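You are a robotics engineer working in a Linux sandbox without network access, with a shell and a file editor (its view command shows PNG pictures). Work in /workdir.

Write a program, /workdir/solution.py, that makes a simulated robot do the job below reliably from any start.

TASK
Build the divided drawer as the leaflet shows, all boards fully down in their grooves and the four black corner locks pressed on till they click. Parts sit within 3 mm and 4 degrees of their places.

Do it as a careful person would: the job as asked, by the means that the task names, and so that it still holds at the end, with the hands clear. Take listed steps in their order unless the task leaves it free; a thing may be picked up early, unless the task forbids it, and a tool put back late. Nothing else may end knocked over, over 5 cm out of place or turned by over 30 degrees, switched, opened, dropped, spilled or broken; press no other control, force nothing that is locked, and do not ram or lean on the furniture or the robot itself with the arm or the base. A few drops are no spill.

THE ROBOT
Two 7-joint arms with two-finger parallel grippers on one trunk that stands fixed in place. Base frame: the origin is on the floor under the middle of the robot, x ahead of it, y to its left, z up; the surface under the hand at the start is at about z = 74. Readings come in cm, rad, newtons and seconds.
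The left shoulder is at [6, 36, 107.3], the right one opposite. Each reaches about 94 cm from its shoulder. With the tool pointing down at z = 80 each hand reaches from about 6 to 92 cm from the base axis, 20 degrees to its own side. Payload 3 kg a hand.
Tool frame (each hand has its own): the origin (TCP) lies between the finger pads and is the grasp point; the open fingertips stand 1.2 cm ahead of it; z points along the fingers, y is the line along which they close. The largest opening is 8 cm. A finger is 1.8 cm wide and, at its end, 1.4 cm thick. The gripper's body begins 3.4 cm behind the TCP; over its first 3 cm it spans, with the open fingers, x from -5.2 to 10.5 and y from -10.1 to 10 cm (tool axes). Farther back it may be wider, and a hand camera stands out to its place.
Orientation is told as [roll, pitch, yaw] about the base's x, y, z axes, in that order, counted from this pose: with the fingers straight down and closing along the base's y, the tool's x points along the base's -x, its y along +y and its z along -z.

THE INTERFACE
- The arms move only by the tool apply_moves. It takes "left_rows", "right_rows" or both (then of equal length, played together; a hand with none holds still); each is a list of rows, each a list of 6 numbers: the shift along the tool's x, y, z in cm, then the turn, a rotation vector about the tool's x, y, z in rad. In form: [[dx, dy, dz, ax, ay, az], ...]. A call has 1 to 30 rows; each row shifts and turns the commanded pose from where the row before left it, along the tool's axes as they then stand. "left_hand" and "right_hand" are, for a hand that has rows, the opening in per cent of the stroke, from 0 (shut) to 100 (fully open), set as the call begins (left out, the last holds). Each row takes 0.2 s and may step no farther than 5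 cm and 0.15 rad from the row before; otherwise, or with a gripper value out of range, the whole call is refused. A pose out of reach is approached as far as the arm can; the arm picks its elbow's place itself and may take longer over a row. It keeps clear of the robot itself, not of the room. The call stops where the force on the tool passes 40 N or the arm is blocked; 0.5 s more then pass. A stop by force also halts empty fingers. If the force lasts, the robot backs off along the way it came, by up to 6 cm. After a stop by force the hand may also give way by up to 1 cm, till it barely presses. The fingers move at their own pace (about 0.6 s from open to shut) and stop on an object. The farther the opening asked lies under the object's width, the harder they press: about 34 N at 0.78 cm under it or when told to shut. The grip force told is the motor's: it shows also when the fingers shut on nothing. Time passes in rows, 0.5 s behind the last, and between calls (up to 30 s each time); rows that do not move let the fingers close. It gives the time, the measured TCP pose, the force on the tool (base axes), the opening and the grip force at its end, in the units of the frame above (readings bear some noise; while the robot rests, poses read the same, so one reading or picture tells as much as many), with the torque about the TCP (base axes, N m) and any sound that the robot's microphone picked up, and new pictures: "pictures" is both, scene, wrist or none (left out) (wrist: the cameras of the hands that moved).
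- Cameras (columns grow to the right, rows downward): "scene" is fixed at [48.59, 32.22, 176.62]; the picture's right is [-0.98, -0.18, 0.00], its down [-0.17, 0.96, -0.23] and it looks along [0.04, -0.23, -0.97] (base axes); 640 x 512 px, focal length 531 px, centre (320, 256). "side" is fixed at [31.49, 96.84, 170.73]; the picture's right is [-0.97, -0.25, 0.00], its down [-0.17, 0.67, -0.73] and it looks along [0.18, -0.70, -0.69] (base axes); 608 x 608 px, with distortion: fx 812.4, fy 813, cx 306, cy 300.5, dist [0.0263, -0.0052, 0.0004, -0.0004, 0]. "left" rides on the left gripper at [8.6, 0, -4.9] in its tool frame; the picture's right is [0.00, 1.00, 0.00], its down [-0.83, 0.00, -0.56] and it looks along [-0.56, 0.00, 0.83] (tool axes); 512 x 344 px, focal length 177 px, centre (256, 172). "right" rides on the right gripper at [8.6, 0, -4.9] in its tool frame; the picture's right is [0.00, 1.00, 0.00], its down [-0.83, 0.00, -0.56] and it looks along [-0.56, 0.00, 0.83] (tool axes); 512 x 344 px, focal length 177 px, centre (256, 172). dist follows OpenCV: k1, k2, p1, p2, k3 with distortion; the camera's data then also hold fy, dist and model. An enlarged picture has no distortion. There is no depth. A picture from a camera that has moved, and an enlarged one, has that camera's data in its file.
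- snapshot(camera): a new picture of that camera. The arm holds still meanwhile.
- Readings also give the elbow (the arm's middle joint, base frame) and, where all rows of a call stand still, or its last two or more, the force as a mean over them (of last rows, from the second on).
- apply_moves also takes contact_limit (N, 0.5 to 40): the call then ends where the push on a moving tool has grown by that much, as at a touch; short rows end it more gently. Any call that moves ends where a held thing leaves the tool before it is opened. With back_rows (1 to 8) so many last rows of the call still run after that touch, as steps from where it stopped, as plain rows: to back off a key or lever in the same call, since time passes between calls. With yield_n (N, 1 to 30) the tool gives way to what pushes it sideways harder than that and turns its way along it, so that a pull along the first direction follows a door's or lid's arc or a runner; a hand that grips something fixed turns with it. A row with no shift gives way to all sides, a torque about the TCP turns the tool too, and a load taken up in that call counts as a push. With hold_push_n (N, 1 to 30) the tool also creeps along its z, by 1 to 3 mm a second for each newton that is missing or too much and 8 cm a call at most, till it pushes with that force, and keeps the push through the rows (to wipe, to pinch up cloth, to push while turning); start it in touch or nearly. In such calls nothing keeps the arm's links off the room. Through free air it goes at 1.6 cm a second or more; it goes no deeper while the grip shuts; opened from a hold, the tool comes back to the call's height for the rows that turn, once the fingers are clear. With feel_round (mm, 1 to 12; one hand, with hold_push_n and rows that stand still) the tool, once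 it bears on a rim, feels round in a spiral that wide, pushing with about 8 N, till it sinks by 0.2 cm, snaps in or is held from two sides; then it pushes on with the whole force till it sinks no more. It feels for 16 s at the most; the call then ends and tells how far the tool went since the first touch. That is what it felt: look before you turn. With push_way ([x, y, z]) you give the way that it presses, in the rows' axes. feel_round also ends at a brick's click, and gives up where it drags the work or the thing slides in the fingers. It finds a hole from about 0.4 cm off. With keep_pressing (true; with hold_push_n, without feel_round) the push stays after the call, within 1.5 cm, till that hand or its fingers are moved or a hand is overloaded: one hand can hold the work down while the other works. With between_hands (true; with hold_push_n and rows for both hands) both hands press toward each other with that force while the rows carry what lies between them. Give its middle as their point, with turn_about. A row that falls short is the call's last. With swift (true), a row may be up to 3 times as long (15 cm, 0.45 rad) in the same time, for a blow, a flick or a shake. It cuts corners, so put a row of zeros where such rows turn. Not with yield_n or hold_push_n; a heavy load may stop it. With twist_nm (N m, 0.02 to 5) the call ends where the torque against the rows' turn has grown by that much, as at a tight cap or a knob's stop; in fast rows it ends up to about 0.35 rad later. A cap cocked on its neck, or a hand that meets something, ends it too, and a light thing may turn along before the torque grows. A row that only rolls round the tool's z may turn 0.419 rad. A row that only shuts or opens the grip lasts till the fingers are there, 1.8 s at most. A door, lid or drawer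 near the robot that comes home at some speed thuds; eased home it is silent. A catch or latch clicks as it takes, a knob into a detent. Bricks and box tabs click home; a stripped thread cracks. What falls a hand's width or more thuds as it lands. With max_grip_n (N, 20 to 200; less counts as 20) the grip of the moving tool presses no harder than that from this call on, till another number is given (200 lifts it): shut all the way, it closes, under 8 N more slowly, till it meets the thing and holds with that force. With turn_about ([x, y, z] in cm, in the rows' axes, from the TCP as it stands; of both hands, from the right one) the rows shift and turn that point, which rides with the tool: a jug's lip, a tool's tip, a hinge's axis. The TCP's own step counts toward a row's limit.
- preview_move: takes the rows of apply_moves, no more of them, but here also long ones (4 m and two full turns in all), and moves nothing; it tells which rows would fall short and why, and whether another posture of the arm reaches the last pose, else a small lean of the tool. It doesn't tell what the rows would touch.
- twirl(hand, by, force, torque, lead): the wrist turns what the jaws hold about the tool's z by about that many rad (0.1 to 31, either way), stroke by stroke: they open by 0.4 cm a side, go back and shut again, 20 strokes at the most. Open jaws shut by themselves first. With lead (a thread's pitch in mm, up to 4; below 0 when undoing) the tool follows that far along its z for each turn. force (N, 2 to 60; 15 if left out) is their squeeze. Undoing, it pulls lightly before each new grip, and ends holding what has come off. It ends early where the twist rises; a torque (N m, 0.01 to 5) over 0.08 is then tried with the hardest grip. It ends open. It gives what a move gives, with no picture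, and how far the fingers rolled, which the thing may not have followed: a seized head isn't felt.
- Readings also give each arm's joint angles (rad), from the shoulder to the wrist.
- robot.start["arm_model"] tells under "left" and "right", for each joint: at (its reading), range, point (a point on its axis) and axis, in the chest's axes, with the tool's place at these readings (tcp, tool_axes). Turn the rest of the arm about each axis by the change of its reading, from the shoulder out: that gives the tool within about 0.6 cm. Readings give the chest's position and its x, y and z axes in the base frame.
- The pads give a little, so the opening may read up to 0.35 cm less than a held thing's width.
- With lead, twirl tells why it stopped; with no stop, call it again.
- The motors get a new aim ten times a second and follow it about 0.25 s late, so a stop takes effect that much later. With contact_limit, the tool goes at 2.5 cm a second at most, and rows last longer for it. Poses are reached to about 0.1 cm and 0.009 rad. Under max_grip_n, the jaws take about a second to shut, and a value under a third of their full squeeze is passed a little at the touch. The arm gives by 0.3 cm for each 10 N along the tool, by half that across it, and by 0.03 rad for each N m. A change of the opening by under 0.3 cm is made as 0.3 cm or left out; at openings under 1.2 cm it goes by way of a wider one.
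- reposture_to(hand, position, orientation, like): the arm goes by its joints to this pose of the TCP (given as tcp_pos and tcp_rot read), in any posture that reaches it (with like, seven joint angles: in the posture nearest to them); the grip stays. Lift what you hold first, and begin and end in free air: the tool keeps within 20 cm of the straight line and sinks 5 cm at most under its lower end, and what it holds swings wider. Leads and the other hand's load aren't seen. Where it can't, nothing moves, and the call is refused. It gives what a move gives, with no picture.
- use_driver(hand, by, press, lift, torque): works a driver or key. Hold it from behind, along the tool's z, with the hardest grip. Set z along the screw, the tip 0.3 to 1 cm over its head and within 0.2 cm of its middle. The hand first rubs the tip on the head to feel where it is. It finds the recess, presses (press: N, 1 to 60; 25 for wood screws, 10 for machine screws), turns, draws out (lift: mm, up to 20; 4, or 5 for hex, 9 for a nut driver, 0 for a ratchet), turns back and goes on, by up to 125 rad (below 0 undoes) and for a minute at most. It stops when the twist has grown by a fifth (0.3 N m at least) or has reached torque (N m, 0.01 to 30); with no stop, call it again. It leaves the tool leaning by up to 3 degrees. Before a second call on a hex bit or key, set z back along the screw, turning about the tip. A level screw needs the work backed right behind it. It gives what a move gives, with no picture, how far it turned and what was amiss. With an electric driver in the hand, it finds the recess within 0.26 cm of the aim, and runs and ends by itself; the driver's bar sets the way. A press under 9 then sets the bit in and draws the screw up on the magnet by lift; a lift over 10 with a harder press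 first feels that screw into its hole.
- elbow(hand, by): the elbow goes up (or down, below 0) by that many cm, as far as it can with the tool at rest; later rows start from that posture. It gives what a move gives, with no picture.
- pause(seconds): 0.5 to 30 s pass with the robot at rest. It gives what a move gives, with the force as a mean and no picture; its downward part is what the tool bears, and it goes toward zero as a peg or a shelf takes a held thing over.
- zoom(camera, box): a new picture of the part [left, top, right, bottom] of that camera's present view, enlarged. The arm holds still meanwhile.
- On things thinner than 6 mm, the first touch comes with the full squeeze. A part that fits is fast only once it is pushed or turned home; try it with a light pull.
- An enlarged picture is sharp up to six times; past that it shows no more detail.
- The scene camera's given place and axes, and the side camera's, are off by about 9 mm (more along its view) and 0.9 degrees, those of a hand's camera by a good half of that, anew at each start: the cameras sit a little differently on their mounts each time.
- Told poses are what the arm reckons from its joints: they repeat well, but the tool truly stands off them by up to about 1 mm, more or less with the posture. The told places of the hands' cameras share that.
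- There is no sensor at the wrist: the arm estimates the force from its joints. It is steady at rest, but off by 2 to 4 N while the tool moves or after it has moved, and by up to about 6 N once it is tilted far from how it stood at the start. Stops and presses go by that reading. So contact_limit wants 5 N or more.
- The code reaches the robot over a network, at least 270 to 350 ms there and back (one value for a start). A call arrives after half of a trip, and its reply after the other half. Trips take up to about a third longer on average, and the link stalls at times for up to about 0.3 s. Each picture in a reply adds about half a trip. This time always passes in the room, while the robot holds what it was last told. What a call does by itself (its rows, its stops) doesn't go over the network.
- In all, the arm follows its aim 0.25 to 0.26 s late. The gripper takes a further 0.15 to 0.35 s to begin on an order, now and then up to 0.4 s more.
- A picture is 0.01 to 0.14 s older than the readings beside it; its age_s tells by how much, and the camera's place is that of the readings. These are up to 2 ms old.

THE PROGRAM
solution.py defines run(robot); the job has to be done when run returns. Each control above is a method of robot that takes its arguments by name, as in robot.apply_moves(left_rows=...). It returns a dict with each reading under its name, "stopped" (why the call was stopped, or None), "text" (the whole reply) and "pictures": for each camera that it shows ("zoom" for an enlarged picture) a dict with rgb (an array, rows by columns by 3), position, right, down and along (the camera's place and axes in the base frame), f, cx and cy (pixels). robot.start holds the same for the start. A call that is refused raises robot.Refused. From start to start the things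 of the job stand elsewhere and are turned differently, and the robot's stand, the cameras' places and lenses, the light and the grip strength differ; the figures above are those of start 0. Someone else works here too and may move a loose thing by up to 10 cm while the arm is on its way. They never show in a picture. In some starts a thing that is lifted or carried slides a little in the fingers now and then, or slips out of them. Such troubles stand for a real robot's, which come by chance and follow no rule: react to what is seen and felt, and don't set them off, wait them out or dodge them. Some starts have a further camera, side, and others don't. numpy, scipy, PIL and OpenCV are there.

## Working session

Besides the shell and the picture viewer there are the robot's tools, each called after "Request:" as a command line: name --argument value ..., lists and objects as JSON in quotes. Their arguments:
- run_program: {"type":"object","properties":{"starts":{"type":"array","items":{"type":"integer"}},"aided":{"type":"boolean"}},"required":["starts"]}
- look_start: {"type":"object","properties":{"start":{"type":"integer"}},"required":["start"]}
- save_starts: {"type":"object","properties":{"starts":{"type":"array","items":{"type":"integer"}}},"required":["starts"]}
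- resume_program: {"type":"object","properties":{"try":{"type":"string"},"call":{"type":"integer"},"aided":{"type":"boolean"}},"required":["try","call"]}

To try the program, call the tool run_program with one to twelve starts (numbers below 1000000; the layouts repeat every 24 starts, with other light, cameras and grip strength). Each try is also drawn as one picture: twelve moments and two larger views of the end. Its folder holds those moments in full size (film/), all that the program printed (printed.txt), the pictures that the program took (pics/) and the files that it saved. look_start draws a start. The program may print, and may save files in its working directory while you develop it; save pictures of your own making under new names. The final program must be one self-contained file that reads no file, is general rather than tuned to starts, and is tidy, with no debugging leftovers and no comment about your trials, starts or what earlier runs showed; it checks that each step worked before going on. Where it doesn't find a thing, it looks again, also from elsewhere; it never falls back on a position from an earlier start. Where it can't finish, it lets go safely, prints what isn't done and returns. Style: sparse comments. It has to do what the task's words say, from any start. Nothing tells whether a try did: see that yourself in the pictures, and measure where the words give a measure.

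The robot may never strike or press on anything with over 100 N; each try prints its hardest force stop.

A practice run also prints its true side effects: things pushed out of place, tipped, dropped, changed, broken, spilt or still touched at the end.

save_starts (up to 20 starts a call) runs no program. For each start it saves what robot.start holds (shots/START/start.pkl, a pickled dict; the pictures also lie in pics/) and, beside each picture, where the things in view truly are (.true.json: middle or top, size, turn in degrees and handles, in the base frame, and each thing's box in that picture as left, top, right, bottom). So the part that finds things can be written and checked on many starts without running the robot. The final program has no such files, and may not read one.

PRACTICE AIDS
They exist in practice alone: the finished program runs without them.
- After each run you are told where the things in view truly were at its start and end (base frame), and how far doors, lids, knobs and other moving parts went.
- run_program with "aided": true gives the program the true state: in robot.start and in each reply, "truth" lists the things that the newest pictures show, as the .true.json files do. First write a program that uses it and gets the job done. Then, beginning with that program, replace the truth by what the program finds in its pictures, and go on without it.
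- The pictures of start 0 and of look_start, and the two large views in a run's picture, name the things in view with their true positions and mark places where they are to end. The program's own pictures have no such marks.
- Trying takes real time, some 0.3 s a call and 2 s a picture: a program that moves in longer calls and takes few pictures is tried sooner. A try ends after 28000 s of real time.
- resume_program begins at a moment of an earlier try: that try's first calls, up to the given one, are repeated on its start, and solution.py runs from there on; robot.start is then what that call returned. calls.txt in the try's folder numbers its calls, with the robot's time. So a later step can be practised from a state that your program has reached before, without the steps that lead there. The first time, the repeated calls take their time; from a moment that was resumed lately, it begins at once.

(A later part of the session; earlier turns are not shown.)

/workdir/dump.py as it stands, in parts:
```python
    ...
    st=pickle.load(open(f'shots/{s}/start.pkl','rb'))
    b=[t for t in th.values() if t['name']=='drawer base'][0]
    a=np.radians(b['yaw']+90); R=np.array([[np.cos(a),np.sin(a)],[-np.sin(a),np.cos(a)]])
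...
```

```bash
cd /workdir; cat > solution.py <<'E'
import numpy as np, pickle
from PIL import Image
def run(robot):
    print(dir(robot))
    r=robot.zoom(camera='side',box=[0,90,240,390]); Image.fromarray(r['pictures']['zoom']['rgb']).save('z_side.png')
    print(r['text']); print({k:v for k,v in r['pictures']['zoom'].items() if k!='rgb'}, r['pictures']['zoom']['rgb'].shape)
    r=robot.zoom(camera='scene',box=[60,0,330,220])
    print({k:v for k,v in r['pictures']['zoom'].items() if k!='rgb'}, r['pictures']['zoom']['rgb'].shape)
    for b in ([80,60,200,160],[180,0,320,110],[120,120,240,220],[210,70,330,170]):
        r=robot.zoom(camera='scene',box=b)
    r=robot.zoom(camera='right',box=[100,0,300,140])
    print({k:v for k,v in r['pictures']['zoom'].items() if k!='rgb'}, r['pictures']['zoom']['rgb'].shape)
E
```

```text
(no output)
```

Request:
run_program --starts '[1]' --aided true

```text
start 1: the program ran to its end; ended at 4 s after 7 calls; force stops 0; side effects: none; picture: runs/003_start1/film.png
truly, at the start (base frame, cm): drawer front middle [65.6, 36.4, 77.6], turned -180.0 degrees; drawer back middle [65.6, 30.8, 77.2], turned -180.0 degrees; long divider middle [65.6, 27.1, 76.8], turned 0.0 degrees; long divider middle [65.6, 23.7, 76.8], turned 0.0 degrees; long divider middle [61.8, -15.5, 76.8], turned -4.0 degrees; short divider middle [61.6, -19.0, 76.8], turned -4.0 degrees; short divider middle [61.4, -22.4, 76.8], turned -4.0 degrees; short divider middle [61.2, -25.9, 76.8], turned -4.0 degrees; corner lock middle [44.5, -23.5, 74.6], turned -20.0 degrees; corner lock middle [74.0, -31.8, 74.6], turned 89.0 degrees; corner lock middle [80.9, -17.5, 74.6], turned -122.0 degrees; corner lock middle [84.9, -11.0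, 74.6], turned 97.0 degrees; narrow board holder middle [61.5, -20.7, 74.9], turned -94.0 degrees; blue valve middle [73.0, -38.5, 76.7], turned -90.0 degrees; drawer base middle [63.3, 3.6, 77.4], turned -90.0 degrees; wide board holder middle [65.6, 29.6, 74.9], turned -90.0 degrees
truly, at the end (base frame, cm): drawer front middle [65.6, 36.4, 77.6], turned -180.0 degrees; drawer back middle [65.6, 30.8, 77.2], turned -180.0 degrees; long divider middle [65.6, 27.1, 76.8], turned 0.0 degrees; long divider middle [65.6, 23.7, 76.8], turned 0.0 degrees; long divider middle [61.8, -15.5, 76.8], turned -4.0 degrees; short divider middle [61.6, -19.0, 76.8], turned -4.0 degrees; short divider middle [61.4, -22.4, 76.8], turned -4.0 degrees; short divider middle [61.2, -25.9, 76.8], turned -4.0 degrees; corner lock middle [44.5, -23.5, 74.6], turned -20.0 degrees; corner lock middle [74.0, -31.8, 74.6], turned 89.0 degrees; corner lock middle [80.9, -17.5, 74.6], turned -122.0 degrees; corner lock middle [84.9, -11.0, 74.6], turned 97.0 degrees; narrow board holder middle [61.5, -20.7, 74.9], turned -94.0 degrees; blue valve middle [73.0, -38.5, 76.7], turned -90.0 degrees; drawer base middle [63.3, 3.6, 77.4], turned -90.0 degrees; wide board holder middle [65.6, 29.6, 74.9], turned -90.0 degrees
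['Refused', '__class__', '__delattr__', '__dict__', '__dir__', '__doc__', '__eq__', '__firstlineno__', '__format__', '__ge__', '__getattr__', '__getattribute__', '__getstate__', '__gt__', '__hash__', '__init__', '__init_subclass__', '__le__', '__lt__', '__module__', '__ne__', '__new__', '__reduce__', '__reduce_ex__', '__repr__', '__setattr__', '__sizeof__', '__static_attributes__', '__str__', '__subclasshook__', '__weakref__', '_answer', '_n', 'start']
2.03 times; it has an f, cx and cy of its own
{'position': array([ 93.84, -52.25, 149.66]), 'right': array([0.8295, 0.5585, 0.    ]), 'down': array([ 0.4174, -0.6199, -0.6645]), 'along': array([-0.3711,  0.5512, -0.7473]), 'f': 1174.9, 'cx': 625.2, 'cy': 426.2, 'age_s': 0.042} (608, 608, 3)
{'position': array([ 23.27,  28.96, 203.35]), 'right': array([-0.5955, -0.8034,  0.    ]), 'down': array([-0.751 ,  0.5567, -0.3551]), 'along': array([ 0.2853, -0.2114, -0.9348]), 'f': 1636.9, 'cx': 610.9, 'cy': 595.8, 'age_s': 0.041} (512, 640, 3)
{'position': array([ 55.45, -23.16, 107.18]), 'right': array([-7.e-04,  1.e+00,  1.e-03]), 'down': array([ 0.8268, -0.    ,  0.5626]), 'along': array([ 0.5625,  0.0011, -0.8268]), 'f': 434.3, 'cx': 393.6, 'cy': 422.6, 'age_s': 0.041} (344, 512, 3)
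```

```bash
cd /workdir; sed -i "s/    b=\[t for t in th.values() if t\['name'\]=='drawer base'\]\[0\]/    b=[t for t in th.values() if t['name']=='drawer base']\n    if not b: print(s,'no base',[(t['name'],t['centre'],t['yaw']) for t in th.values()]); continue\n    b=b[0]/" dump.py; python3 dump.py | tail -n +13; ls -R runs/003_start1; python3 -c "
from PIL import Image
import glob
fs=sorted(glob.glob('runs/003_start1/pics/*zoom*.png'));print(fs)
im=Image.new('RGB',(1280,1024))
for i,f in enumerate(fs[2:6]): im.paste(Image.open(f),((i%2)*640,(i//2)*512))
im.save('pics/a.png')"
```

```text
12 no base [('drawer front', [73.2, 35.9, 77.6], 178.0), ('drawer back', [73.0, 30.2, 77.2], 178.0), ('long divider', [72.9, 26.5, 76.8], -2.0), ('long divider', [72.8, 23.1, 76.8], -2.0), ('long divider', [69.3, -18.5, 76.8], 6.0), ('short divider', [69.7, -22.0, 76.8], 6.0), ('short divider', [70.1, -25.5, 76.8], 6.0), ('short divider', [70.5, -29.0, 76.8], 6.0), ('corner lock', [56.7, -4.2, 74.6], -129.0), ('corner lock', [54.2, -24.6, 74.6], -76.0), ('corner lock', [55.1, -10.5, 74.6], -130.0), ('corner lock', [87.6, -28.9, 74.6], 125.0), ('narrow board holder', [69.9, -23.8, 74.9], -84.0), ('wide board holder', [73.0, 29.0, 74.9], -92.0), ('blue valve', [83.0, -38.5, 76.7], -90.0), ('blue valve', [83.0, -44.5, 76.7], -90.0)]
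13 base [53.3, 3.6, 77.4] -90.0 sh [6.0, 36.0, 0.0] cz 107.3 S wide boa([4.2, 24.7], 0) narrow b([0.0, -25.0], 0) locks [[-15.7, -36.6], [-19.1, -29.7], [20.0, -30.5], [13.5, -34.0]] {'blue valve'}[('drawer b', (28.8, 25.7, 6.9)), ('long div', (27.0, 0.6, 4.6)), ('short di', (23.0, 0.6, 4.6))]
14 base [48.2, -1.4, 77.4] -90.0 sh [6.0, 36.0, 0.0] cz 107.29 S wide boa([5.0, 24.8], 0) narrow b([0.2, -28.0], 5) locks [[-20.1, -17.7], [-17.2, -9.3], [-16.7, -32.1], [-18.3, -22.6]] {'blue valve'}
15 base [63.3, 3.6, 77.4] -90.0 sh [6.0, 36.0, 0.0] cz 107.31 S wide boa([-4.6, 25.2], 1) narrow b([-0.9, -24.9], 2) locks [[-17.8, -11.7], [-19.5, -24.7], [-15.0, -35.4], [14.8, -30.6]] {'blue valve'}
16 base [48.2, -1.4, 77.4] -90.0 sh [6.0, 36.0, 0.0] cz 107.31 S wide boa([-1.7, 25.6], 0) narrow b([-5.9, -28.7], 1) drawer l([32.1, 4.7], 5) locks [[-17.8, -5.8], [-17.1, -16.9], [15.5, -31.8], [7.1, -18.8]] set()
17 base [63.4, 4.9, 77.4] -45.0 sh [6.0, 36.0, 0.0] cz 107.3 S wide boa([5.1, 24.7], -2) narrow b([-2.0, -23.9], 1) drawer l([30.9, -6.9], -1) locks [[-19.4, -8.3], [-18.0, -2.9], [3.2, -34.9], [-18.8, -28.8]] set()
18 base [53.3, -36.4, 77.4] -90.0 sh [6.0, 36.0, 0.0] cz 107.3 S wide boa([0.2, 24.4], -1) narrow b([-1.2, -25.1], 3) locks [[-16.9, -30.4], [-20.3, -18.9], [-18.7, 4.3], [17.9, -7.9]] {'blue valve'}
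19 no base [('drawer front', [47.8, 29.7, 77.6], -179.0), ('drawer back', [47.9, 24.1, 77.2], -179.0), ('long divider', [48.0, 20.4, 76.8], 1.0), ('long divider', [48.0, 17.0, 76.8], 1.0), ('long divider', [46.0, -20.9, 76.8], 3.0), ('short divider', [46.2, -24.4, 76.8], 3.0), ('short divider', [46.4, -27.9, 76.8], 3.0), ('short divider', [46.6, -31.4, 76.8], 3.0), ('corner lock', [29.8, -32.6, 74.6], -29.0), ('corner lock', [42.7, -36.7, 74.6], -111.0), ('corner lock', [62.7, -30.9, 74.6], 67.0), ('corner lock', [67.4, -37.3, 74.6], -109.0), ('blue valve', [58.0, -43.5, 76.7], -90.0), ('red valve', [66.0, -43.5, 76.7], -90.0), ('blue valve', [58.0, -49.5, 76.7], -90.0), ('narrow board holder', [46.3, -26.2, 74.9], -87.0)]
20 base [68.3, -1.4, 77.4] -90.0 sh [6.0, 36.0, 0.0] cz 107.3 S wide boa([-0.4, 24.6], 0) narrow b([-0.7, -24.2], 5) locks [[-16.2, -28.7], [-17.3, -1.6], [17.7, -33.7], [-14.0, -34.4]] {'blue valve'}
21 base [68.2, -1.4, 77.4] -90.0 sh [6.0, 36.0, 0.0] cz 107.3 S wide boa([-1.0, 25.6], -1) narrow b([-4.5, -24.2], 4) locks [[-20.2, -24.3], [11.8, -31.1], [12.7, -23.4], [-16.1, -35.9]] {'blue valve'}
22 base [73.2, -6.4, 77.4] -90.0 sh [6.0, 36.0, 0.0] cz 107.29 S wide boa([-1.8, 24.3], 0) narrow b([2.0, -24.3], -6) drawer l([25.7, 12.3], 2) locks [[-16.3, -30.0], [-18.9, -9.0], [2.6, -35.5], [18.9, -33.1]] set()
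23 base [68.2, -1.4, 77.4] -90.0 sh [6.0, 36.0, 0.0] cz 107.31 S wide boa([2.9, 25.3], 0) narrow b([-1.7, -25.3], 0) locks [[-17.0, -4.7], [-18.0, -29.4], [1.4, -35.5], [18.0, -15.7]] {'blue valve'}
runs/003_start1:
calls.txt
film
film.png
pics
printed.txt
solution.py
z_side.png

runs/003_start1/film:
00_0s.png
01_0s.png
02_0s.png
03_0s.png
04_0s.png
05_0s.png
06_4s.png
07_4s.png
08_4s.png
09_4s.png
10_4s.png
11_4s.png

runs/003_start1/pics:
000_left.json
000_left.png
000_right.json
000_right.png
000_scene.json
000_scene.png
000_side.json
000_side.png
001_zoom.json
001_zoom.png
002_zoom.json
002_zoom.png
003_zoom.json
003_zoom.png
004_zoom.json
004_zoom.png
005_zoom.json
005_zoom.png
006_zoom.json
006_zoom.png
007_zoom.json
007_zoom.png
['runs/003_start1/pics/001_zoom.png', 'runs/003_start1/pics/002_zoom.png', 'runs/003_start1/pics/003_zoom.png', 'runs/003_start1/pics/004_zoom.png', 'runs/003_start1/pics/005_zoom.png', 'runs/003_start1/pics/006_zoom.png', 'runs/003_start1/pics/007_zoom.png']
```

View /workdir/pics/a.png

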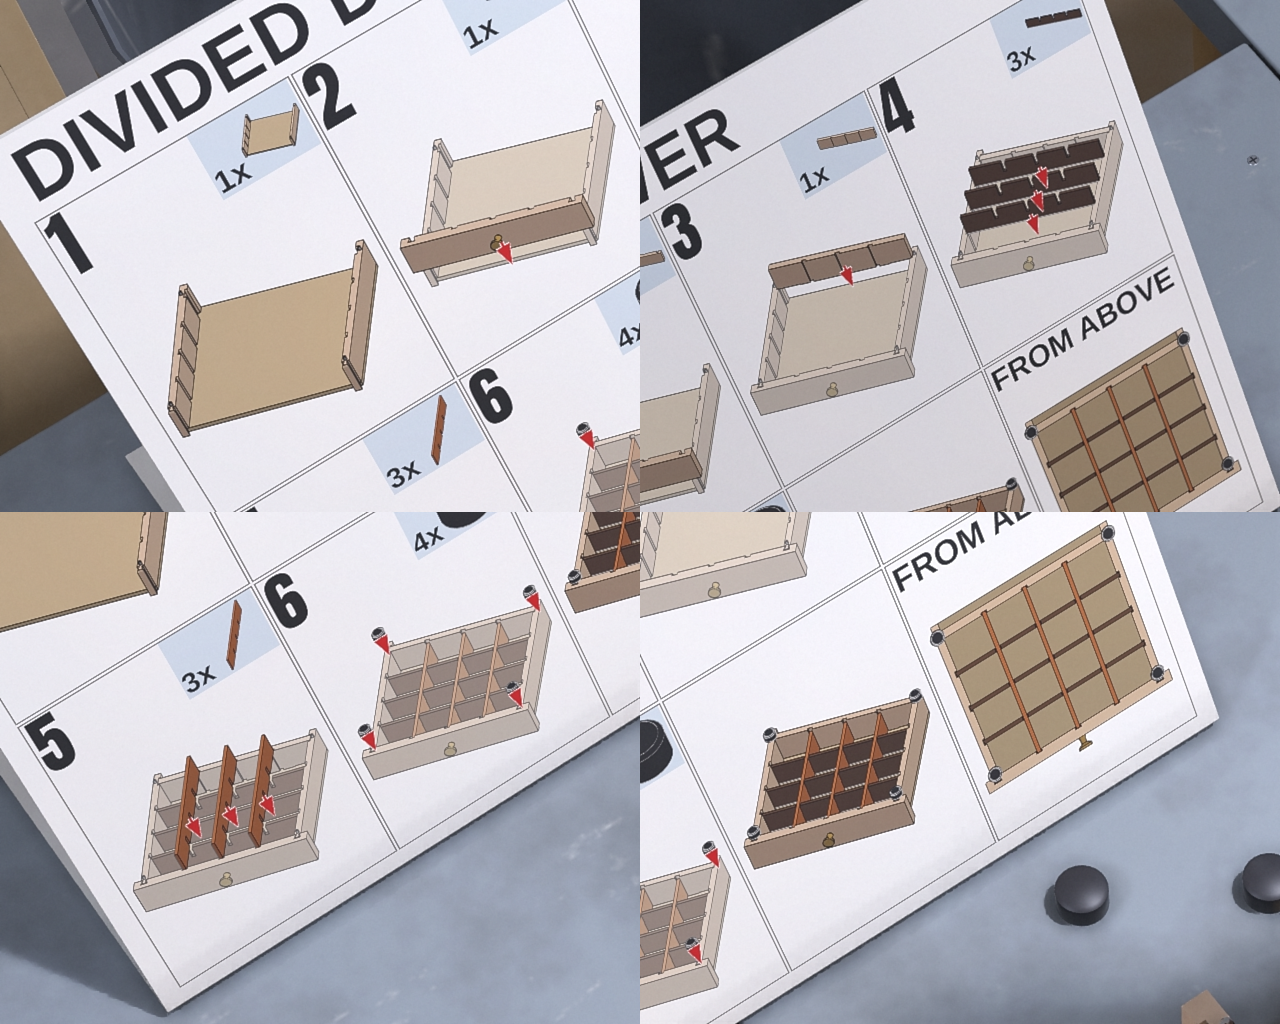

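```bash
cd /workdir; mkdir -p dev; cat > dev/lib0.py <<'E'
import numpy as np, pickle, cv2
from scipy.spatial.transform import Rotation as Rot
R0=np.diag([-1.,1,-1])
def rpy(r,p,y): return Rot.from_euler('xyz',[r,p,y]).as_matrix()@R0
class Bot:
    def __init__(s,robot):
        s.r=robot; s.last=robot.start; s.log=[]
    def pose(s,h):
        return np.array(s.last[h+'_tcp_pos']),rpy(*s.last[h+'_tcp_rot'])
    def rows(s,p0,Ra,p1,Rb,step=4.0,turn=0.13):
        w=Rot.from_matrix(Ra.T@Rb).as_rotvec()
        n=int(max(1,np.ceil(np.linalg.norm(p1-p0)/step),np.ceil(np.linalg.norm(w)/turn)))
        out=[];R=Ra
        for i in range(n):
            out.append([*map(float,R.T@(p1-p0)/n),*map(float,w/n)]); R=R@Rot.from_rotvec(w/n).as_matrix()
        return out
    def go(s,h,p,R=None,grip=None,step=4.0,turn=0.13,**kw):
        p0,Ra=s.pose(h)
        R=Ra if R is None else R
        rows=s.rows(p0,Ra,np.array(p,float),R,step,turn)
        for i in range(0,len(rows),30):
            a={h+'_rows':rows[i:i+30]}
            if grip is not None: a[h+'_hand']=grip
            s.last=s.r.apply_moves(**a,**kw)
            if s.last['stopped']: print('STOP',s.last['stopped']); break
        p1,Rb=s.pose(h)
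        print(h,'go',np.round(p,2),'err',np.round(p1-p,2),np.round(Rot.from_matrix(Rb@R.T).as_rotvec(),4),'F',s.last[h+'_wrist_force'],'gap',s.last[h+'_finger_gap'],'q',s.last[h+'_joint angles'])
        return s.last
    def snap(s,c,tag=''):
        r=s.r.snapshot(camera=c); p=r['pictures'][c]; s.keep(p,c,tag,r); return p
    def keep(s,p,c,tag,r):
        s.log.append(dict(p,cam=c,tag=tag,truth=r.get('truth'),read={k:v for k,v in s.last.items() if k not in('pictures','text','truth')}))
    def zoom_at(s,c,full,P,k=6,tag=''):
        d=np.array(P)-full['position']; z=d@full['along']
        u=full['cx']+full['f']*(d@full['right'])/z; v=full['cy']+full['f']*(d@full['down'])/z
        H,W=full['rgb'].shape[:2]; w,h=W/k,H/k
        l=np.clip(u-w/2,0,W-w); t=np.clip(v-h/2,0,H-h)
        r=s.r.zoom(camera=c,box=[float(l),float(t),float(l+w),float(t+h)]); p=r['pictures']['zoom']; s.keep(p,c,tag,r); return p
    def save(s): pickle.dump(s.log,open('log.pkl','wb'))
E
cat > dev/e1.py <<'E'
def run(robot):
    b=Bot(robot)
    b.go('left',[40,45,110],rpy(0,0,0))
    B=np.array([53.3,3.6,74])
    for sx in(-1,1):
      for sy in(-1,1):
        C=B+[sx*12,sy*13.8,6]
        # camera straight above the corner
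        R=rpy(0,0.597,0)
        cam=C+[0,-sy*2,17]
        b.go('right',cam-R@[8.6,0,-4.9]+[0,0,0],R)
        f=b.snap('right'); b.zoom_at('right',f,C,6,'top')
    b.go('right',[40,-35,110],rpy(0,0,0))
    print(b.last['text'])
    f=b.snap('scene')
    for P in ([41,17,78],[65,17,78],[41,-10,78],[65,-10,78],[40,33,78],[63,33,78],[52,-20,78],[40,-20,78]):
        b.zoom_at('scene',f,P,6)
    b.save()
E
cat dev/lib0.py dev/e1.py > solution.py
```

```text
(no output)
```

Request:
run_program --starts '[0]' --aided true

```text
start 0: the program ran to its end; ended at 25 s after 23 calls; force stops 0; side effects: none; picture: runs/004_start0/film.png
truly, at the start (base frame, cm): drawer front middle [51.5, 36.0, 77.6], turned 180.0 degrees; drawer back middle [51.5, 30.4, 77.2], turned 180.0 degrees; long divider middle [51.5, 26.7, 76.8], turned 0.0 degrees; long divider middle [51.5, 23.3, 76.8], turned 0.0 degrees; long divider middle [51.3, -15.5, 76.8], turned 6.0 degrees; short divider middle [51.7, -19.0, 76.8], turned 6.0 degrees; short divider middle [52.0, -22.5, 76.8], turned 6.0 degrees; short divider middle [52.4, -25.9, 76.8], turned 6.0 degrees; corner lock middle [35.9, -21.5, 74.6], turned 112.0 degrees; corner lock middle [69.2, -13.1, 74.6], turned 16.0 degrees; corner lock middle [60.4, -32.3, 74.6], turned -37.0 degrees; corner lock middle [71.3, -28.9, 74.6], turned -132.0 degrees; wide board holder middle [51.5, 29.2, 74.9], turned -90.0 degrees; narrow board holder middle [51.9, -20.7, 74.9], turned -84.0 degrees; blue valve middle [63.0, -38.5, 76.7], turned -90.0 degrees; drawer base middle [53.3, 3.6, 77.4], turned -90.0 degrees
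truly, at the end (base frame, cm): drawer front middle [51.5, 36.0, 77.6], turned 180.0 degrees; drawer back middle [51.5, 30.4, 77.2], turned 180.0 degrees; long divider middle [51.5, 26.7, 76.8], turned 0.0 degrees; long divider middle [51.5, 23.3, 76.8], turned 0.0 degrees; long divider middle [51.3, -15.5, 76.8], turned 6.0 degrees; short divider middle [51.7, -19.0, 76.8], turned 6.0 degrees; short divider middle [52.0, -22.5, 76.8], turned 6.0 degrees; short divider middle [52.4, -25.9, 76.8], turned 6.0 degrees; corner lock middle [35.9, -21.5, 74.6], turned 112.0 degrees; corner lock middle [69.2, -13.1, 74.6], turned 16.0 degrees; corner lock middle [60.4, -32.3, 74.6], turned -37.0 degrees; corner lock middle [71.3, -28.9, 74.6], turned -132.0 degrees; narrow board holder middle [51.9, -20.7, 74.9], turned -84.0 degrees; wide board holder middle [51.5, 29.2, 74.9], turned -90.0 degrees; blue valve middle [63.0, -38.5, 76.7], turned -90.0 degrees; blue valve middle [63.0, -44.5, 76.7], turned -90.0 degrees
left go [ 40  45 110] err [-0.13 -0.01  0.  ] [-0.003 -0.002 -0.002] F [0.7, -0.5, -0.4] gap 8.01 q [-0.061, -0.656, -0.176, 2.601, -0.11, 1.19, -0.161]
right go [45.66 -8.2  88.11] err [-0.01  0.    0.01] [-0.    -0.004 -0.002] F [1.6, -0.9, 0.2] gap 8.01 q [0.309, 0.389, 0.211, 2.049, 0.216, 1.241, 0.401]
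right go [45.66 15.4  88.11] err [ 0.01 -0.04 -0.  ] [0. 0. 0.] F [0.0, 0.4, 1.7] gap 8.01 q [0.574, 0.812, 0.3, 1.381, 0.215, 1.396, 0.747]
right go [69.66 -8.2  88.11] err [-1.53  1.31 -0.1 ] [ 0.0017  0.005  -0.0011] F [-0.3, -0.4, 1.9] gap 8.01 q [0.326, 1.288, 0.143, 0.461, 0.098, 1.951, 0.417]
right go [69.66 15.4  88.11] err [ -1.65 -21.98  -0.08] [ 0.0017  0.005  -0.0011] F [-0.2, 0.3, 2.4] gap 8.01 q [0.33, 1.286, 0.145, 0.466, 0.098, 1.95, 0.421]
right go [ 40 -35 110] err [ 0.18 -0.04  0.03] [0.    0.    0.003] F [-0.3, 1.6, 1.5] gap 8.01 q [0.047, -0.677, -0.017, 2.621, -0.012, 1.197, 0.035]
t: 19.8
left_tcp_pos: [39.96, 45.01, 110.02]
left_tcp_rot: [0.0, -0.002, 0.0]
left_wrist_force: [-0.2, 1.2, -0.4]
left_torque: [-0.23, -0.12, 0.02]
left_finger_gap: 8.01
left_finger_force: 0.0
left_joint angles: [-0.061, -0.654, -0.175, 2.599, -0.113, 1.19, -0.157]
left_elbow: [-6.79, 36.6, 137.31]
right_tcp_pos: [40.18, -35.04, 110.03]
right_tcp_rot: [0.0, 0.0, 0.003]
right_wrist_force: [-0.3, 1.6, 1.5]
right_torque: [-0.12, -0.16, 0.18]
right_finger_gap: 8.01
right_finger_force: 0.0
right_joint angles: [0.047, -0.677, -0.017, 2.621, -0.012, 1.197, 0.035]
right_elbow: [-7.31, -36.79, 137.08]
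right joints allow a turn about the tool's z of: [2.967, -4.712]
chest position: [-0.02, -0.0, 107.29]
chest axes: [[1.0, 0.0, 0.0], [0.0, 1.0, 0.0], [0.0, 0.0, 1.0]]
```

```bash
cd /workdir; cat > dev/mont.py <<'E'
import sys,pickle
from PIL import Image
def mont(ims,cols,out,scale=1):
    w=max(i.width for i in ims);h=max(i.height for i in ims)
    rows=(len(ims)+cols-1)//cols
    im=Image.new('RGB',(w*cols,h*rows))
    for k,i in enumerate(ims): im.paste(i,((k%cols)*w,(k//cols)*h))
    if scale!=1: im=im.resize((int(im.width*scale),int(im.height*scale)),Image.LANCZOS)
    im.save(out)
if __name__=='__main__':
    L=pickle.load(open(sys.argv[1]+'/log.pkl','rb'))
    idx=eval(sys.argv[2]); mont([Image.fromarray(L[i]['rgb']) for i in idx],int(sys.argv[3]),sys.argv[4],float(sys.argv[5]) if len(sys.argv)>5 else 1)
E
python3 dev/mont.py runs/004_start0 "range(6)" 2 pics/a.png; python3 dev/mont.py runs/004_start0 "range(9,15)" 3 pics/b.png
```

```text
(no output)
```

View /workdir/pics/a.png

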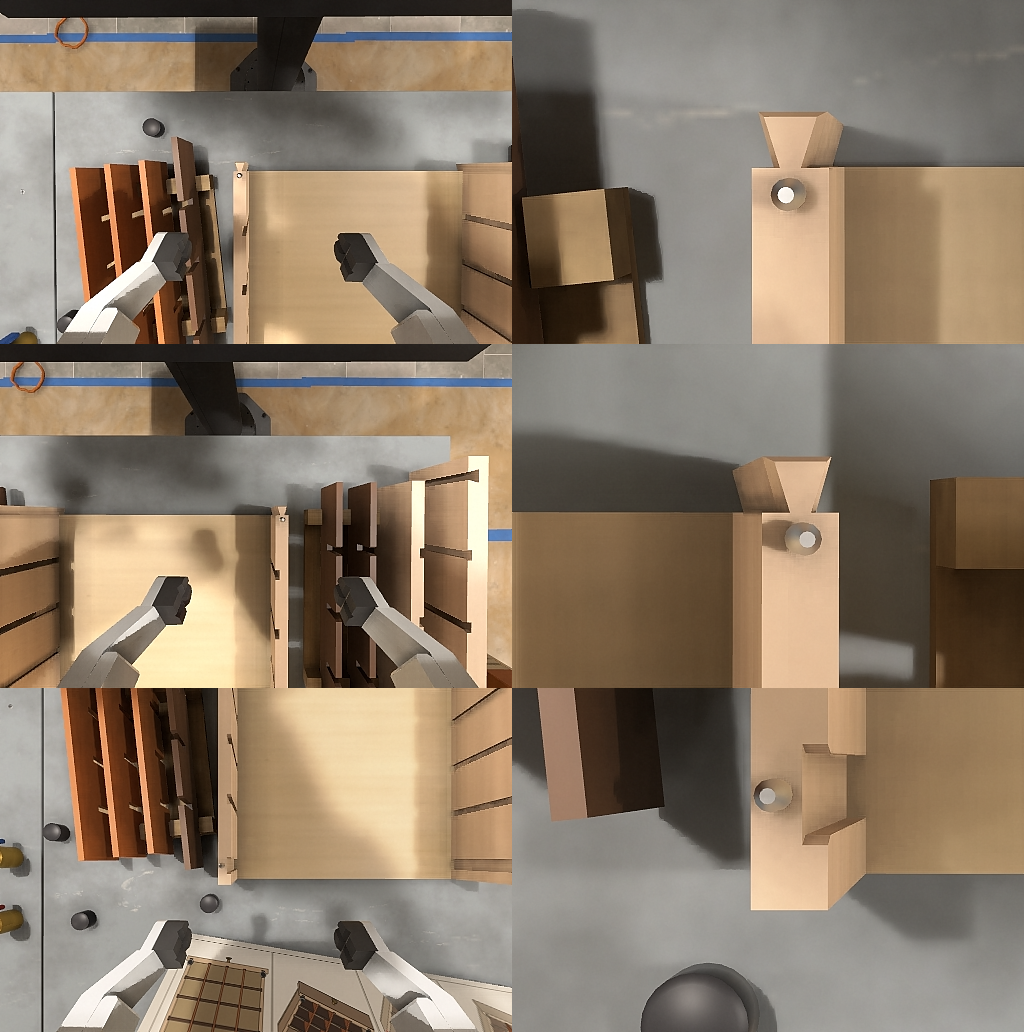

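View /workdir/pics/b.png

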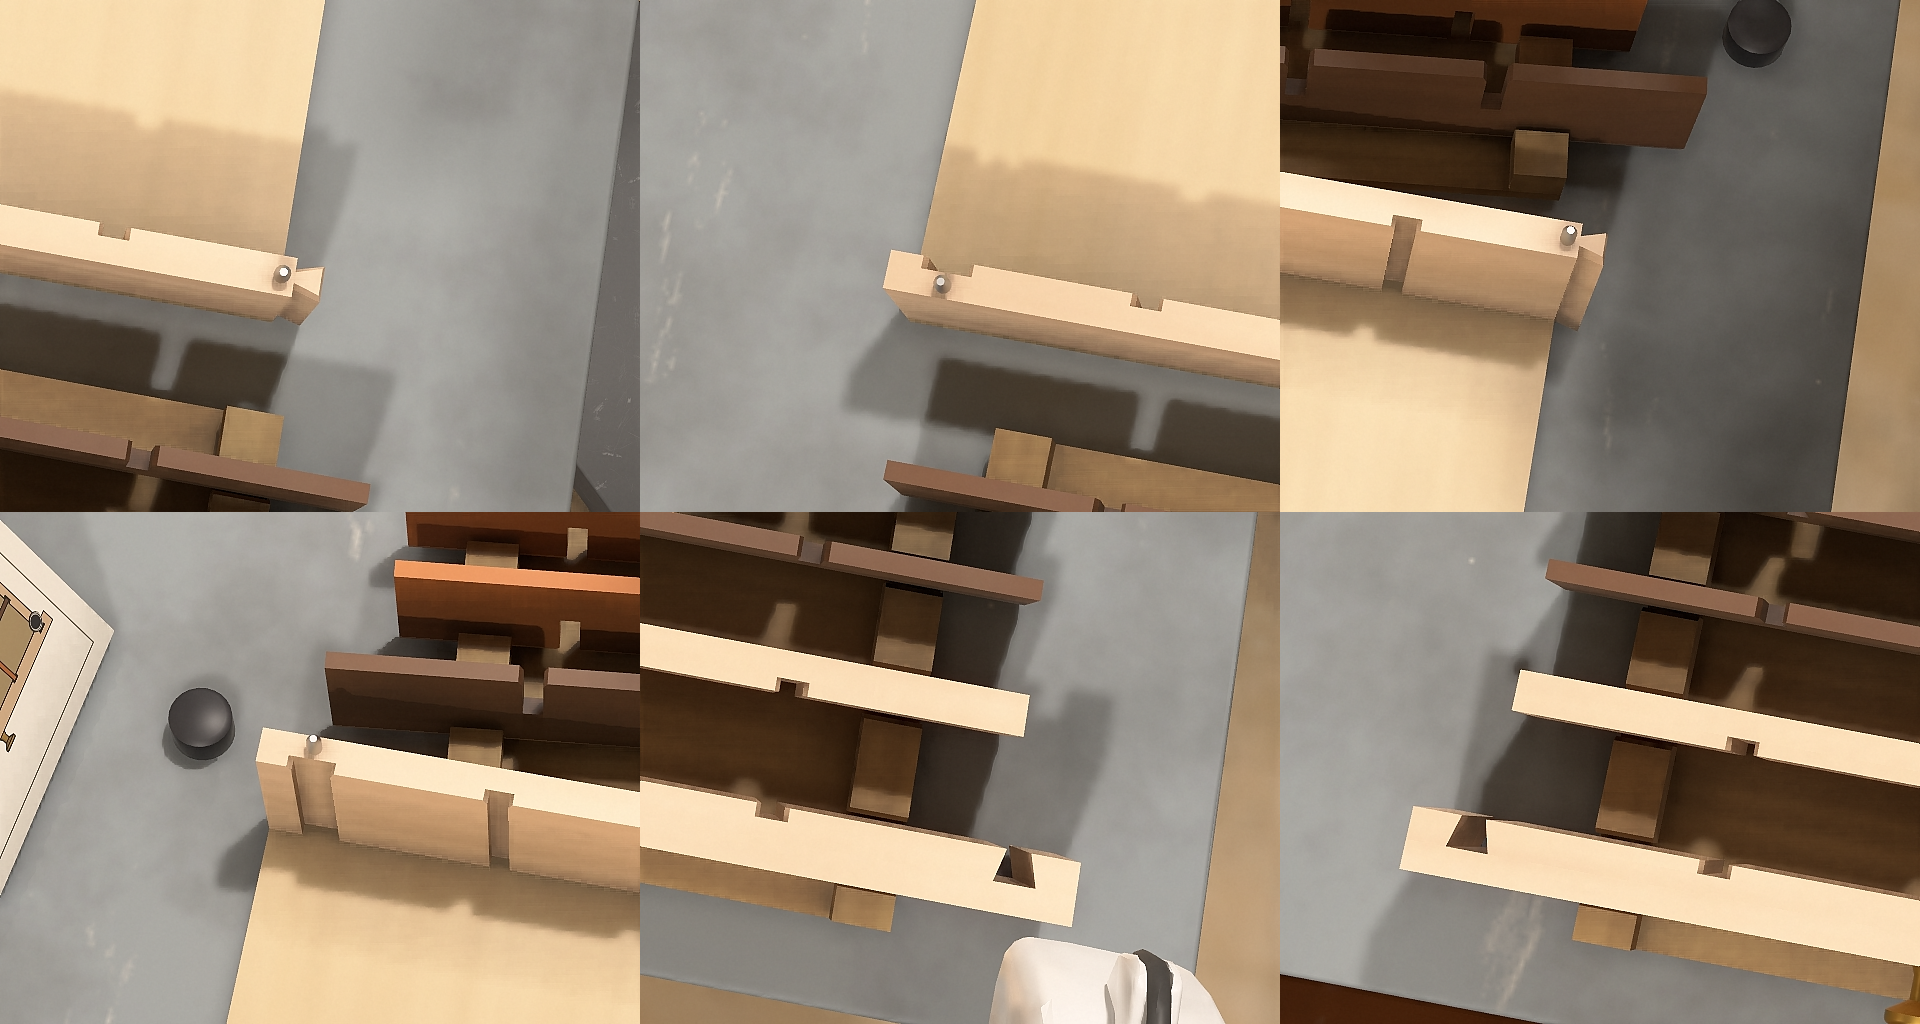

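View /workdir/runs/004_start0/film.png

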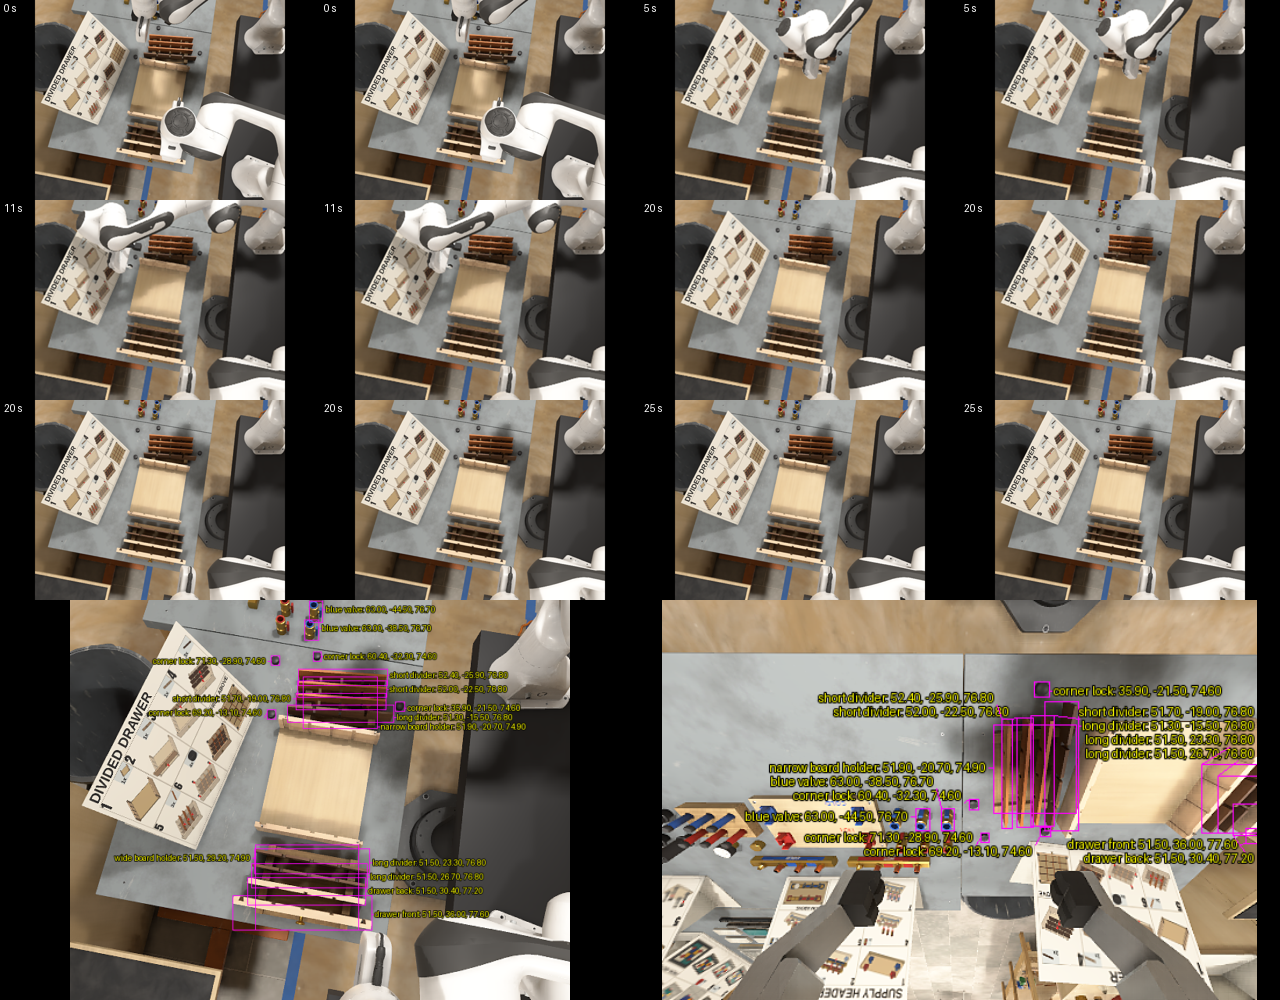

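```bash
cd /workdir; cat runs/004_start0/calls.txt | cut -c1-200; python3 -c "
import pickle
L=pickle.load(open('runs/004_start0/log.pkl','rb'))
print(L[0]['truth']); print(L[1]['truth'])
for l in L[:3]: print({k:v for k,v in l.items() if k not in ('rgb','truth')})
" | cut -c1-1500
```

```text
1 1.9 s apply_moves
2 4.0 s apply_moves
3 4.5 s snapshot
4 5.0 s zoom
5 7.3 s apply_moves
6 7.7 s snapshot
7 8.2 s zoom
8 11.3 s apply_moves
9 11.8 s snapshot
10 12.4 s zoom
11 13.8 s apply_moves
12 14.2 s snapshot
13 14.9 s zoom
14 19.8 s apply_moves
15 20.2 s snapshot
16 20.8 s zoom
17 21.3 s zoom
18 21.9 s zoom
19 22.5 s zoom
20 23.1 s zoom
21 23.6 s zoom
22 24.2 s zoom
23 24.9 s zoom
[{'name': 'drawer front', 'centre': [51.5, 36.0, 77.6], 'size': [31.2, 3.7, 6.2], 'yaw': 180.0, 'tilt': 0, 'foot_top_z': [74.5, 80.7]}, {'name': 'drawer back', 'centre': [51.5, 30.4, 77.2], 'size': [27.0, 1.2, 5.4], 'yaw': 180.0, 'tilt': 0, 'foot_top_z': [74.5, 79.9]}, {'name': 'long divider', 'centre': [51.5, 26.7, 76.8], 'size': [27.0, 0.6, 4.6], 'yaw': 0.0, 'tilt': 0, 'foot_top_z': [74.5, 79.1]}, {'name': 'long divider', 'centre': [51.5, 23.3, 76.8], 'size': [27.0, 0.6, 4.6], 'yaw': 0.0, 'tilt': 0, 'foot_top_z': [74.5, 79.1]}, {'name': 'long divider', 'centre': [51.3, -15.5, 76.8], 'size': [27.0, 0.6, 4.6], 'yaw': 6.0, 'tilt': 0, 'foot_top_z': [74.5, 79.1]}, {'name': 'short divider', 'centre': [51.7, -19.0, 76.8], 'size': [23.0, 0.6, 4.6], 'yaw': 6.0, 'tilt': 0, 'foot_top_z': [74.5, 79.1]}, {'name': 'short divider', 'centre': [52.0, -22.5, 76.8], 'size': [23.0, 0.6, 4.6], 'yaw': 6.0, 'tilt': 0, 'foot_top_z': [74.5, 79.1]}, {'name': 'short divider', 'centre': [52.4, -25.9, 76.8], 'size': [23.0, 0.6, 4.6], 'yaw': 6.0, 'tilt': 0, 'foot_top_z': [74.5, 79.1]}, {'name': 'corner lock', 'centre': [35.9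, -21.5, 74.6], 'size': [2.2, 2.2, 1.3], 'yaw': 112.0, 'tilt': 0, 'foot_top_z': [74.0, 75.3]}, {'name': 'corner lock', 'centre': [69.2, -13.1, 74.6], 'size': [2.2, 2.2, 1.3], 'yaw': 16.0, 'tilt': 0, 'foot_top_z': [74.0, 75.3]}, {'name': 'corner lock', 'centre': [60.4, -32.3, 74.6], 'size': [2.2, 2.2, 1.3], 'yaw': -37.0, 'tilt': 0, 'foot_top_z': [74.0, 75.3]}, {'name': 'corner lock', 
[{'name': 'drawer front', 'centre': [51.5, 36.0, 77.6], 'size': [31.2, 3.7, 6.2], 'yaw': 180.0, 'tilt': 0, 'foot_top_z': [74.5, 80.7]}, {'name': 'drawer back', 'centre': [51.5, 30.4, 77.2], 'size': [27.0, 1.2, 5.4], 'yaw': 180.0, 'tilt': 0, 'foot_top_z': [74.5, 79.9]}, {'name': 'long divider', 'centre': [51.5, 26.7, 76.8], 'size': [27.0, 0.6, 4.6], 'yaw': 0.0, 'tilt': 0, 'foot_top_z': [74.5, 79.1]}, {'name': 'long divider', 'centre': [51.5, 23.3, 76.8], 'size': [27.0, 0.6, 4.6], 'yaw': 0.0, 'tilt': 0, 'foot_top_z': [74.5, 79.1]}, {'name': 'long divider', 'centre': [51.3, -15.5, 76.8], 'size': [27.0, 0.6, 4.6], 'yaw': 6.0, 'tilt': 0, 'foot_top_z': [74.5, 79.1]}, {'name': 'short divider', 'centre': [51.7, -19.0, 76.8], 'size': [23.0, 0.6, 4.6], 'yaw': 6.0, 'tilt': 0, 'foot_top_z': [74.5, 79.1]}, {'name': 'short divider', 'centre': [52.0, -22.5, 76.8], 'size': [23.0, 0.6, 4.6], 'yaw': 6.0, 'tilt': 0, 'foot_top_z': [74.5, 79.1]}, {'name': 'short divider', 'centre': [52.4, -25.9, 76.8], 'size': [23.0, 0.6, 4.6], 'yaw': 6.0, 'tilt': 0, 'foot_top_z': [74.5, 79.1]}, {'name': 'corner lock', 'centre': [35.9, -21.5, 74.6], 'size': [2.2, 2.2, 1.3], 'yaw': 112.0, 'tilt': 0, 'foot_top_z': [74.0, 75.3]}, {'name': 'corner lock', 'centre': [69.2, -13.1, 74.6], 'size': [2.2, 2.2, 1.3], 'yaw': 16.0, 'tilt': 0, 'foot_top_z': [74.0, 75.3]}, {'name': 'corner lock', 'centre': [60.4, -32.3, 74.6], 'size': [2.2, 2.2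, 1.3], 'yaw': -37.0, 'tilt': 0, 'foot_top_z': [74.0, 75.3]}, {'name': 'corner lock', 
{'position': array([41.26, -8.29, 97.  ]), 'right': array([0.002, 1.   , 0.   ]), 'down': array([ 1.    , -0.002 ,  0.0041]), 'along': array([ 0.0041,  0.    , -1.    ]), 'f': 176.7, 'cx': 256.0, 'cy': 172.0, 'age_s': 0.029, 'cam': 'right', 'tag': '', 'read': {'stopped': None, 't': 4.0, 'left_tcp_pos': [39.97, 44.97, 110.03], 'left_tcp_rot': [0.0, -0.002, 0.0], 'left_wrist_force': [-0.4, 0.1, -0.4], 'left_torque': [-0.08, -0.02, -0.04], 'left_finger_gap': 8.01, 'left_finger_force': 0.2, 'left_joint angles': [-0.061, -0.654, -0.173, 2.599, -0.113, 1.19, -0.157], 'left_elbow': [-6.79, 36.6, 137.31], 'right_tcp_pos': [45.65, -8.2, 88.12], 'right_tcp_rot': [0.0, 0.593, -0.002], 'right_wrist_force': [1.6, -0.9, 0.2], 'right_torque': [0.01, -0.07, -0.08], 'right_finger_gap': 8.01, 'right_finger_force': 0.0, 'right_joint angles': [0.309, 0.389, 0.211, 2.049, 0.216, 1.241, 0.401], 'right_elbow': [24.01, -28.38, 133.5], "right joints allow a turn about the tool's z of": [1.745, -4.887], 'chest position': [-0.02, -0.02, 107.29], 'chest axes': [[1.0, 0.0, 0.0], [0.0, 1.0, 0.0002], [0.0, -0.0002, 1.0]]}}
{'position': array([41.26, -8.29, 97.01]), 'right': array([0.002, 1.   , 0.   ]), 'down': array([ 1.    , -0.002 ,  0.0046]), 'along': array([ 0.0046,  0.    , -1.    ]), 'f': 1060.9, 'cx': 375.1, 'cy': 173.5, 'age_s': 0.037, 'cam': 'right', 'tag': 'top', 'read': {'stopped': None, 't': 4.0, 'left_tcp_pos': [39.97, 44.97, 110.03], 'left_tcp_rot': [0.0, -0.002, 0.0], 'left_wrist_force': [-0.4, 0.1, -0.4], 'left_torque': [-0.08, -0.02, -0.04], 'left_finger_gap': 8.01, 'left_finger_force': 0.2, 'left_joint angles': [-0.061, -0.654, -0.173, 2.599, -0.113, 1.19, -0.157], 'left_elbow': [-6.79, 36.6, 137.31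], 'right_tcp_pos': [45.65, -8.2, 88.12], 'right_tcp_rot': [0.0, 0.593, -0.002], 'right_wrist_force': [1.6, -0.9, 0.2], 'right_torque': [0.01, -0.07, -0.08], 'right_finger_gap': 8.01, 'right_finger_force': 0.0, 'right_joint angles': [0.309, 0.389, 0.211, 2.049, 0.216, 1.241, 0.401], 'right_elbow': [24.01, -28.38, 133.5], "right joints allow a turn about the tool's z of": [1.745, -4.887], 'chest position': [-0.02, -0.02, 107.29], 'chest axes': [[1.0, 0.0, 0.0], [0.0, 1.0, 0.0002], [0.0, -0.0002, 1.0]]}}
{'position': array([41.32, 15.32, 97.01]), 'right': array([3.0e-04, 1.0e+00, 2.9e-03]), 'down': array([ 1.e+00, -3.e-04,  6.e-04]), 'along': array([ 6.0e-04,  2.9e-03, -1.0e+00]), 'f': 176.7, 'cx': 256.0, 'cy': 172.0, 'age_s': 0.046, 'cam': 'right', 'tag': '', 'read': {'stopped': None, 't': 7.3, 'left_tcp_pos': [39.97, 44.99, 110.02], 'left_tcp_rot': [0.0, -0.002, 0.0], 'left_wrist_force': [0.5, -0.4, -0.8], 'left_torque': [-0.06, 0.02, -0.1], 'left_finger_gap': 8.01, 'left_finger_force': 0.1, 'left_joint angles': [-0.061, -0.654, -0.173, 2.601, -0.113, 1.19, -0.157], 'left_elbow': [-6.79, 36.6, 137.31], 'right_tcp_pos': [45.67, 15.36, 88.11], 'right_tcp_rot': [0.0, 0.597, 0.0], 'right_wrist_force': [0.0, 0.4, 1.7], 'right_torque': [-0.18, -0.19, 0.14], 'right_finger_gap': 8.01, 'right_finger_force': 0.0, 'right_joint angles': [0.574, 0.812, 0.3, 1.381, 0.215, 1.396, 0.747], 'right_elbow': [28.49, -18.5, 123.31], "right joints allow a turn about the tool's z of": [1.396, -4.887], 'chest position': [-0.02, -0.01, 107.29], 'chest axes': [[1.0, 0.0, 0.0], [0.0, 1.0, 0.0001], [0.0, -0.0001, 1.0]]}}
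```

```bash
cd /workdir; cat > dev/e2.py <<'E'
def run(robot):
    b=Bot(robot)
    b.go('left',[45,22,105],rpy(0,0,np.pi/2))
    # right camera looks along +y at the left hand
    b.go('right',[45,-20,105],rpy(0,0,0))
    b.go('right',[45,-12,105],rpy(0,-0.97,np.pi/2))
    b.go('left',[45,22,112],rpy(0,0,0))
    f=b.snap('right'); b.zoom_at('right',f,[43,22,117],3,'hand')
    b.go('left',[45,22,112],rpy(0,0,np.pi/2))
    f=b.snap('right'); b.zoom_at('right',f,[45,22,117],3,'hand')
    b.go('left',[45,22,112],rpy(0,0,-np.pi/2),grip=25)
    f=b.snap('right'); b.zoom_at('right',f,[45,22,117],3,'hand');b.zoom_at('right',f,[45,22,113],6,'hand')
    b.go('left',[45,22,112],rpy(0,0,0))
    f=b.snap('right'); b.zoom_at('right',f,[45,22,113],6,'hand')
    b.go('right',[40,-35,110],rpy(0,0,0))
    # lift the front
    b.go('left',[51.5,35.0,90],rpy(0,0,0),grip=45)
    b.go('left',[51.5,35.0,80.0],contact_limit=8)
    b.go('left',[51.5,35.0,80.0],grip=0)
    b.last=robot.apply_moves(left_rows=[[0]*6]*3); print(b.last['text'])
    b.snap('left')
    b.go('left',[51.5,35.0,90.0],step=2)
    b.snap('left')
    b.go('left',[45,15.0,108.0])
    b.go('right',[45,-12,105],rpy(0,-0.97,np.pi/2))
    f=b.snap('right')
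    for dx in (-14,-6.6,0,14):
        b.zoom_at('right',f,[45+dx,15,105.5],4,'front')
    b.go('left',[45,15.0,118.0])
    f=b.snap('right')
    for dx in (-14,0,14):
        b.zoom_at('right',f,[45+dx,15,113.5],6,'front')
    print(b.log[-1]['truth'])
    b.save()
E
cat dev/lib0.py dev/e2.py > solution.py
```

```text
(no output)
```

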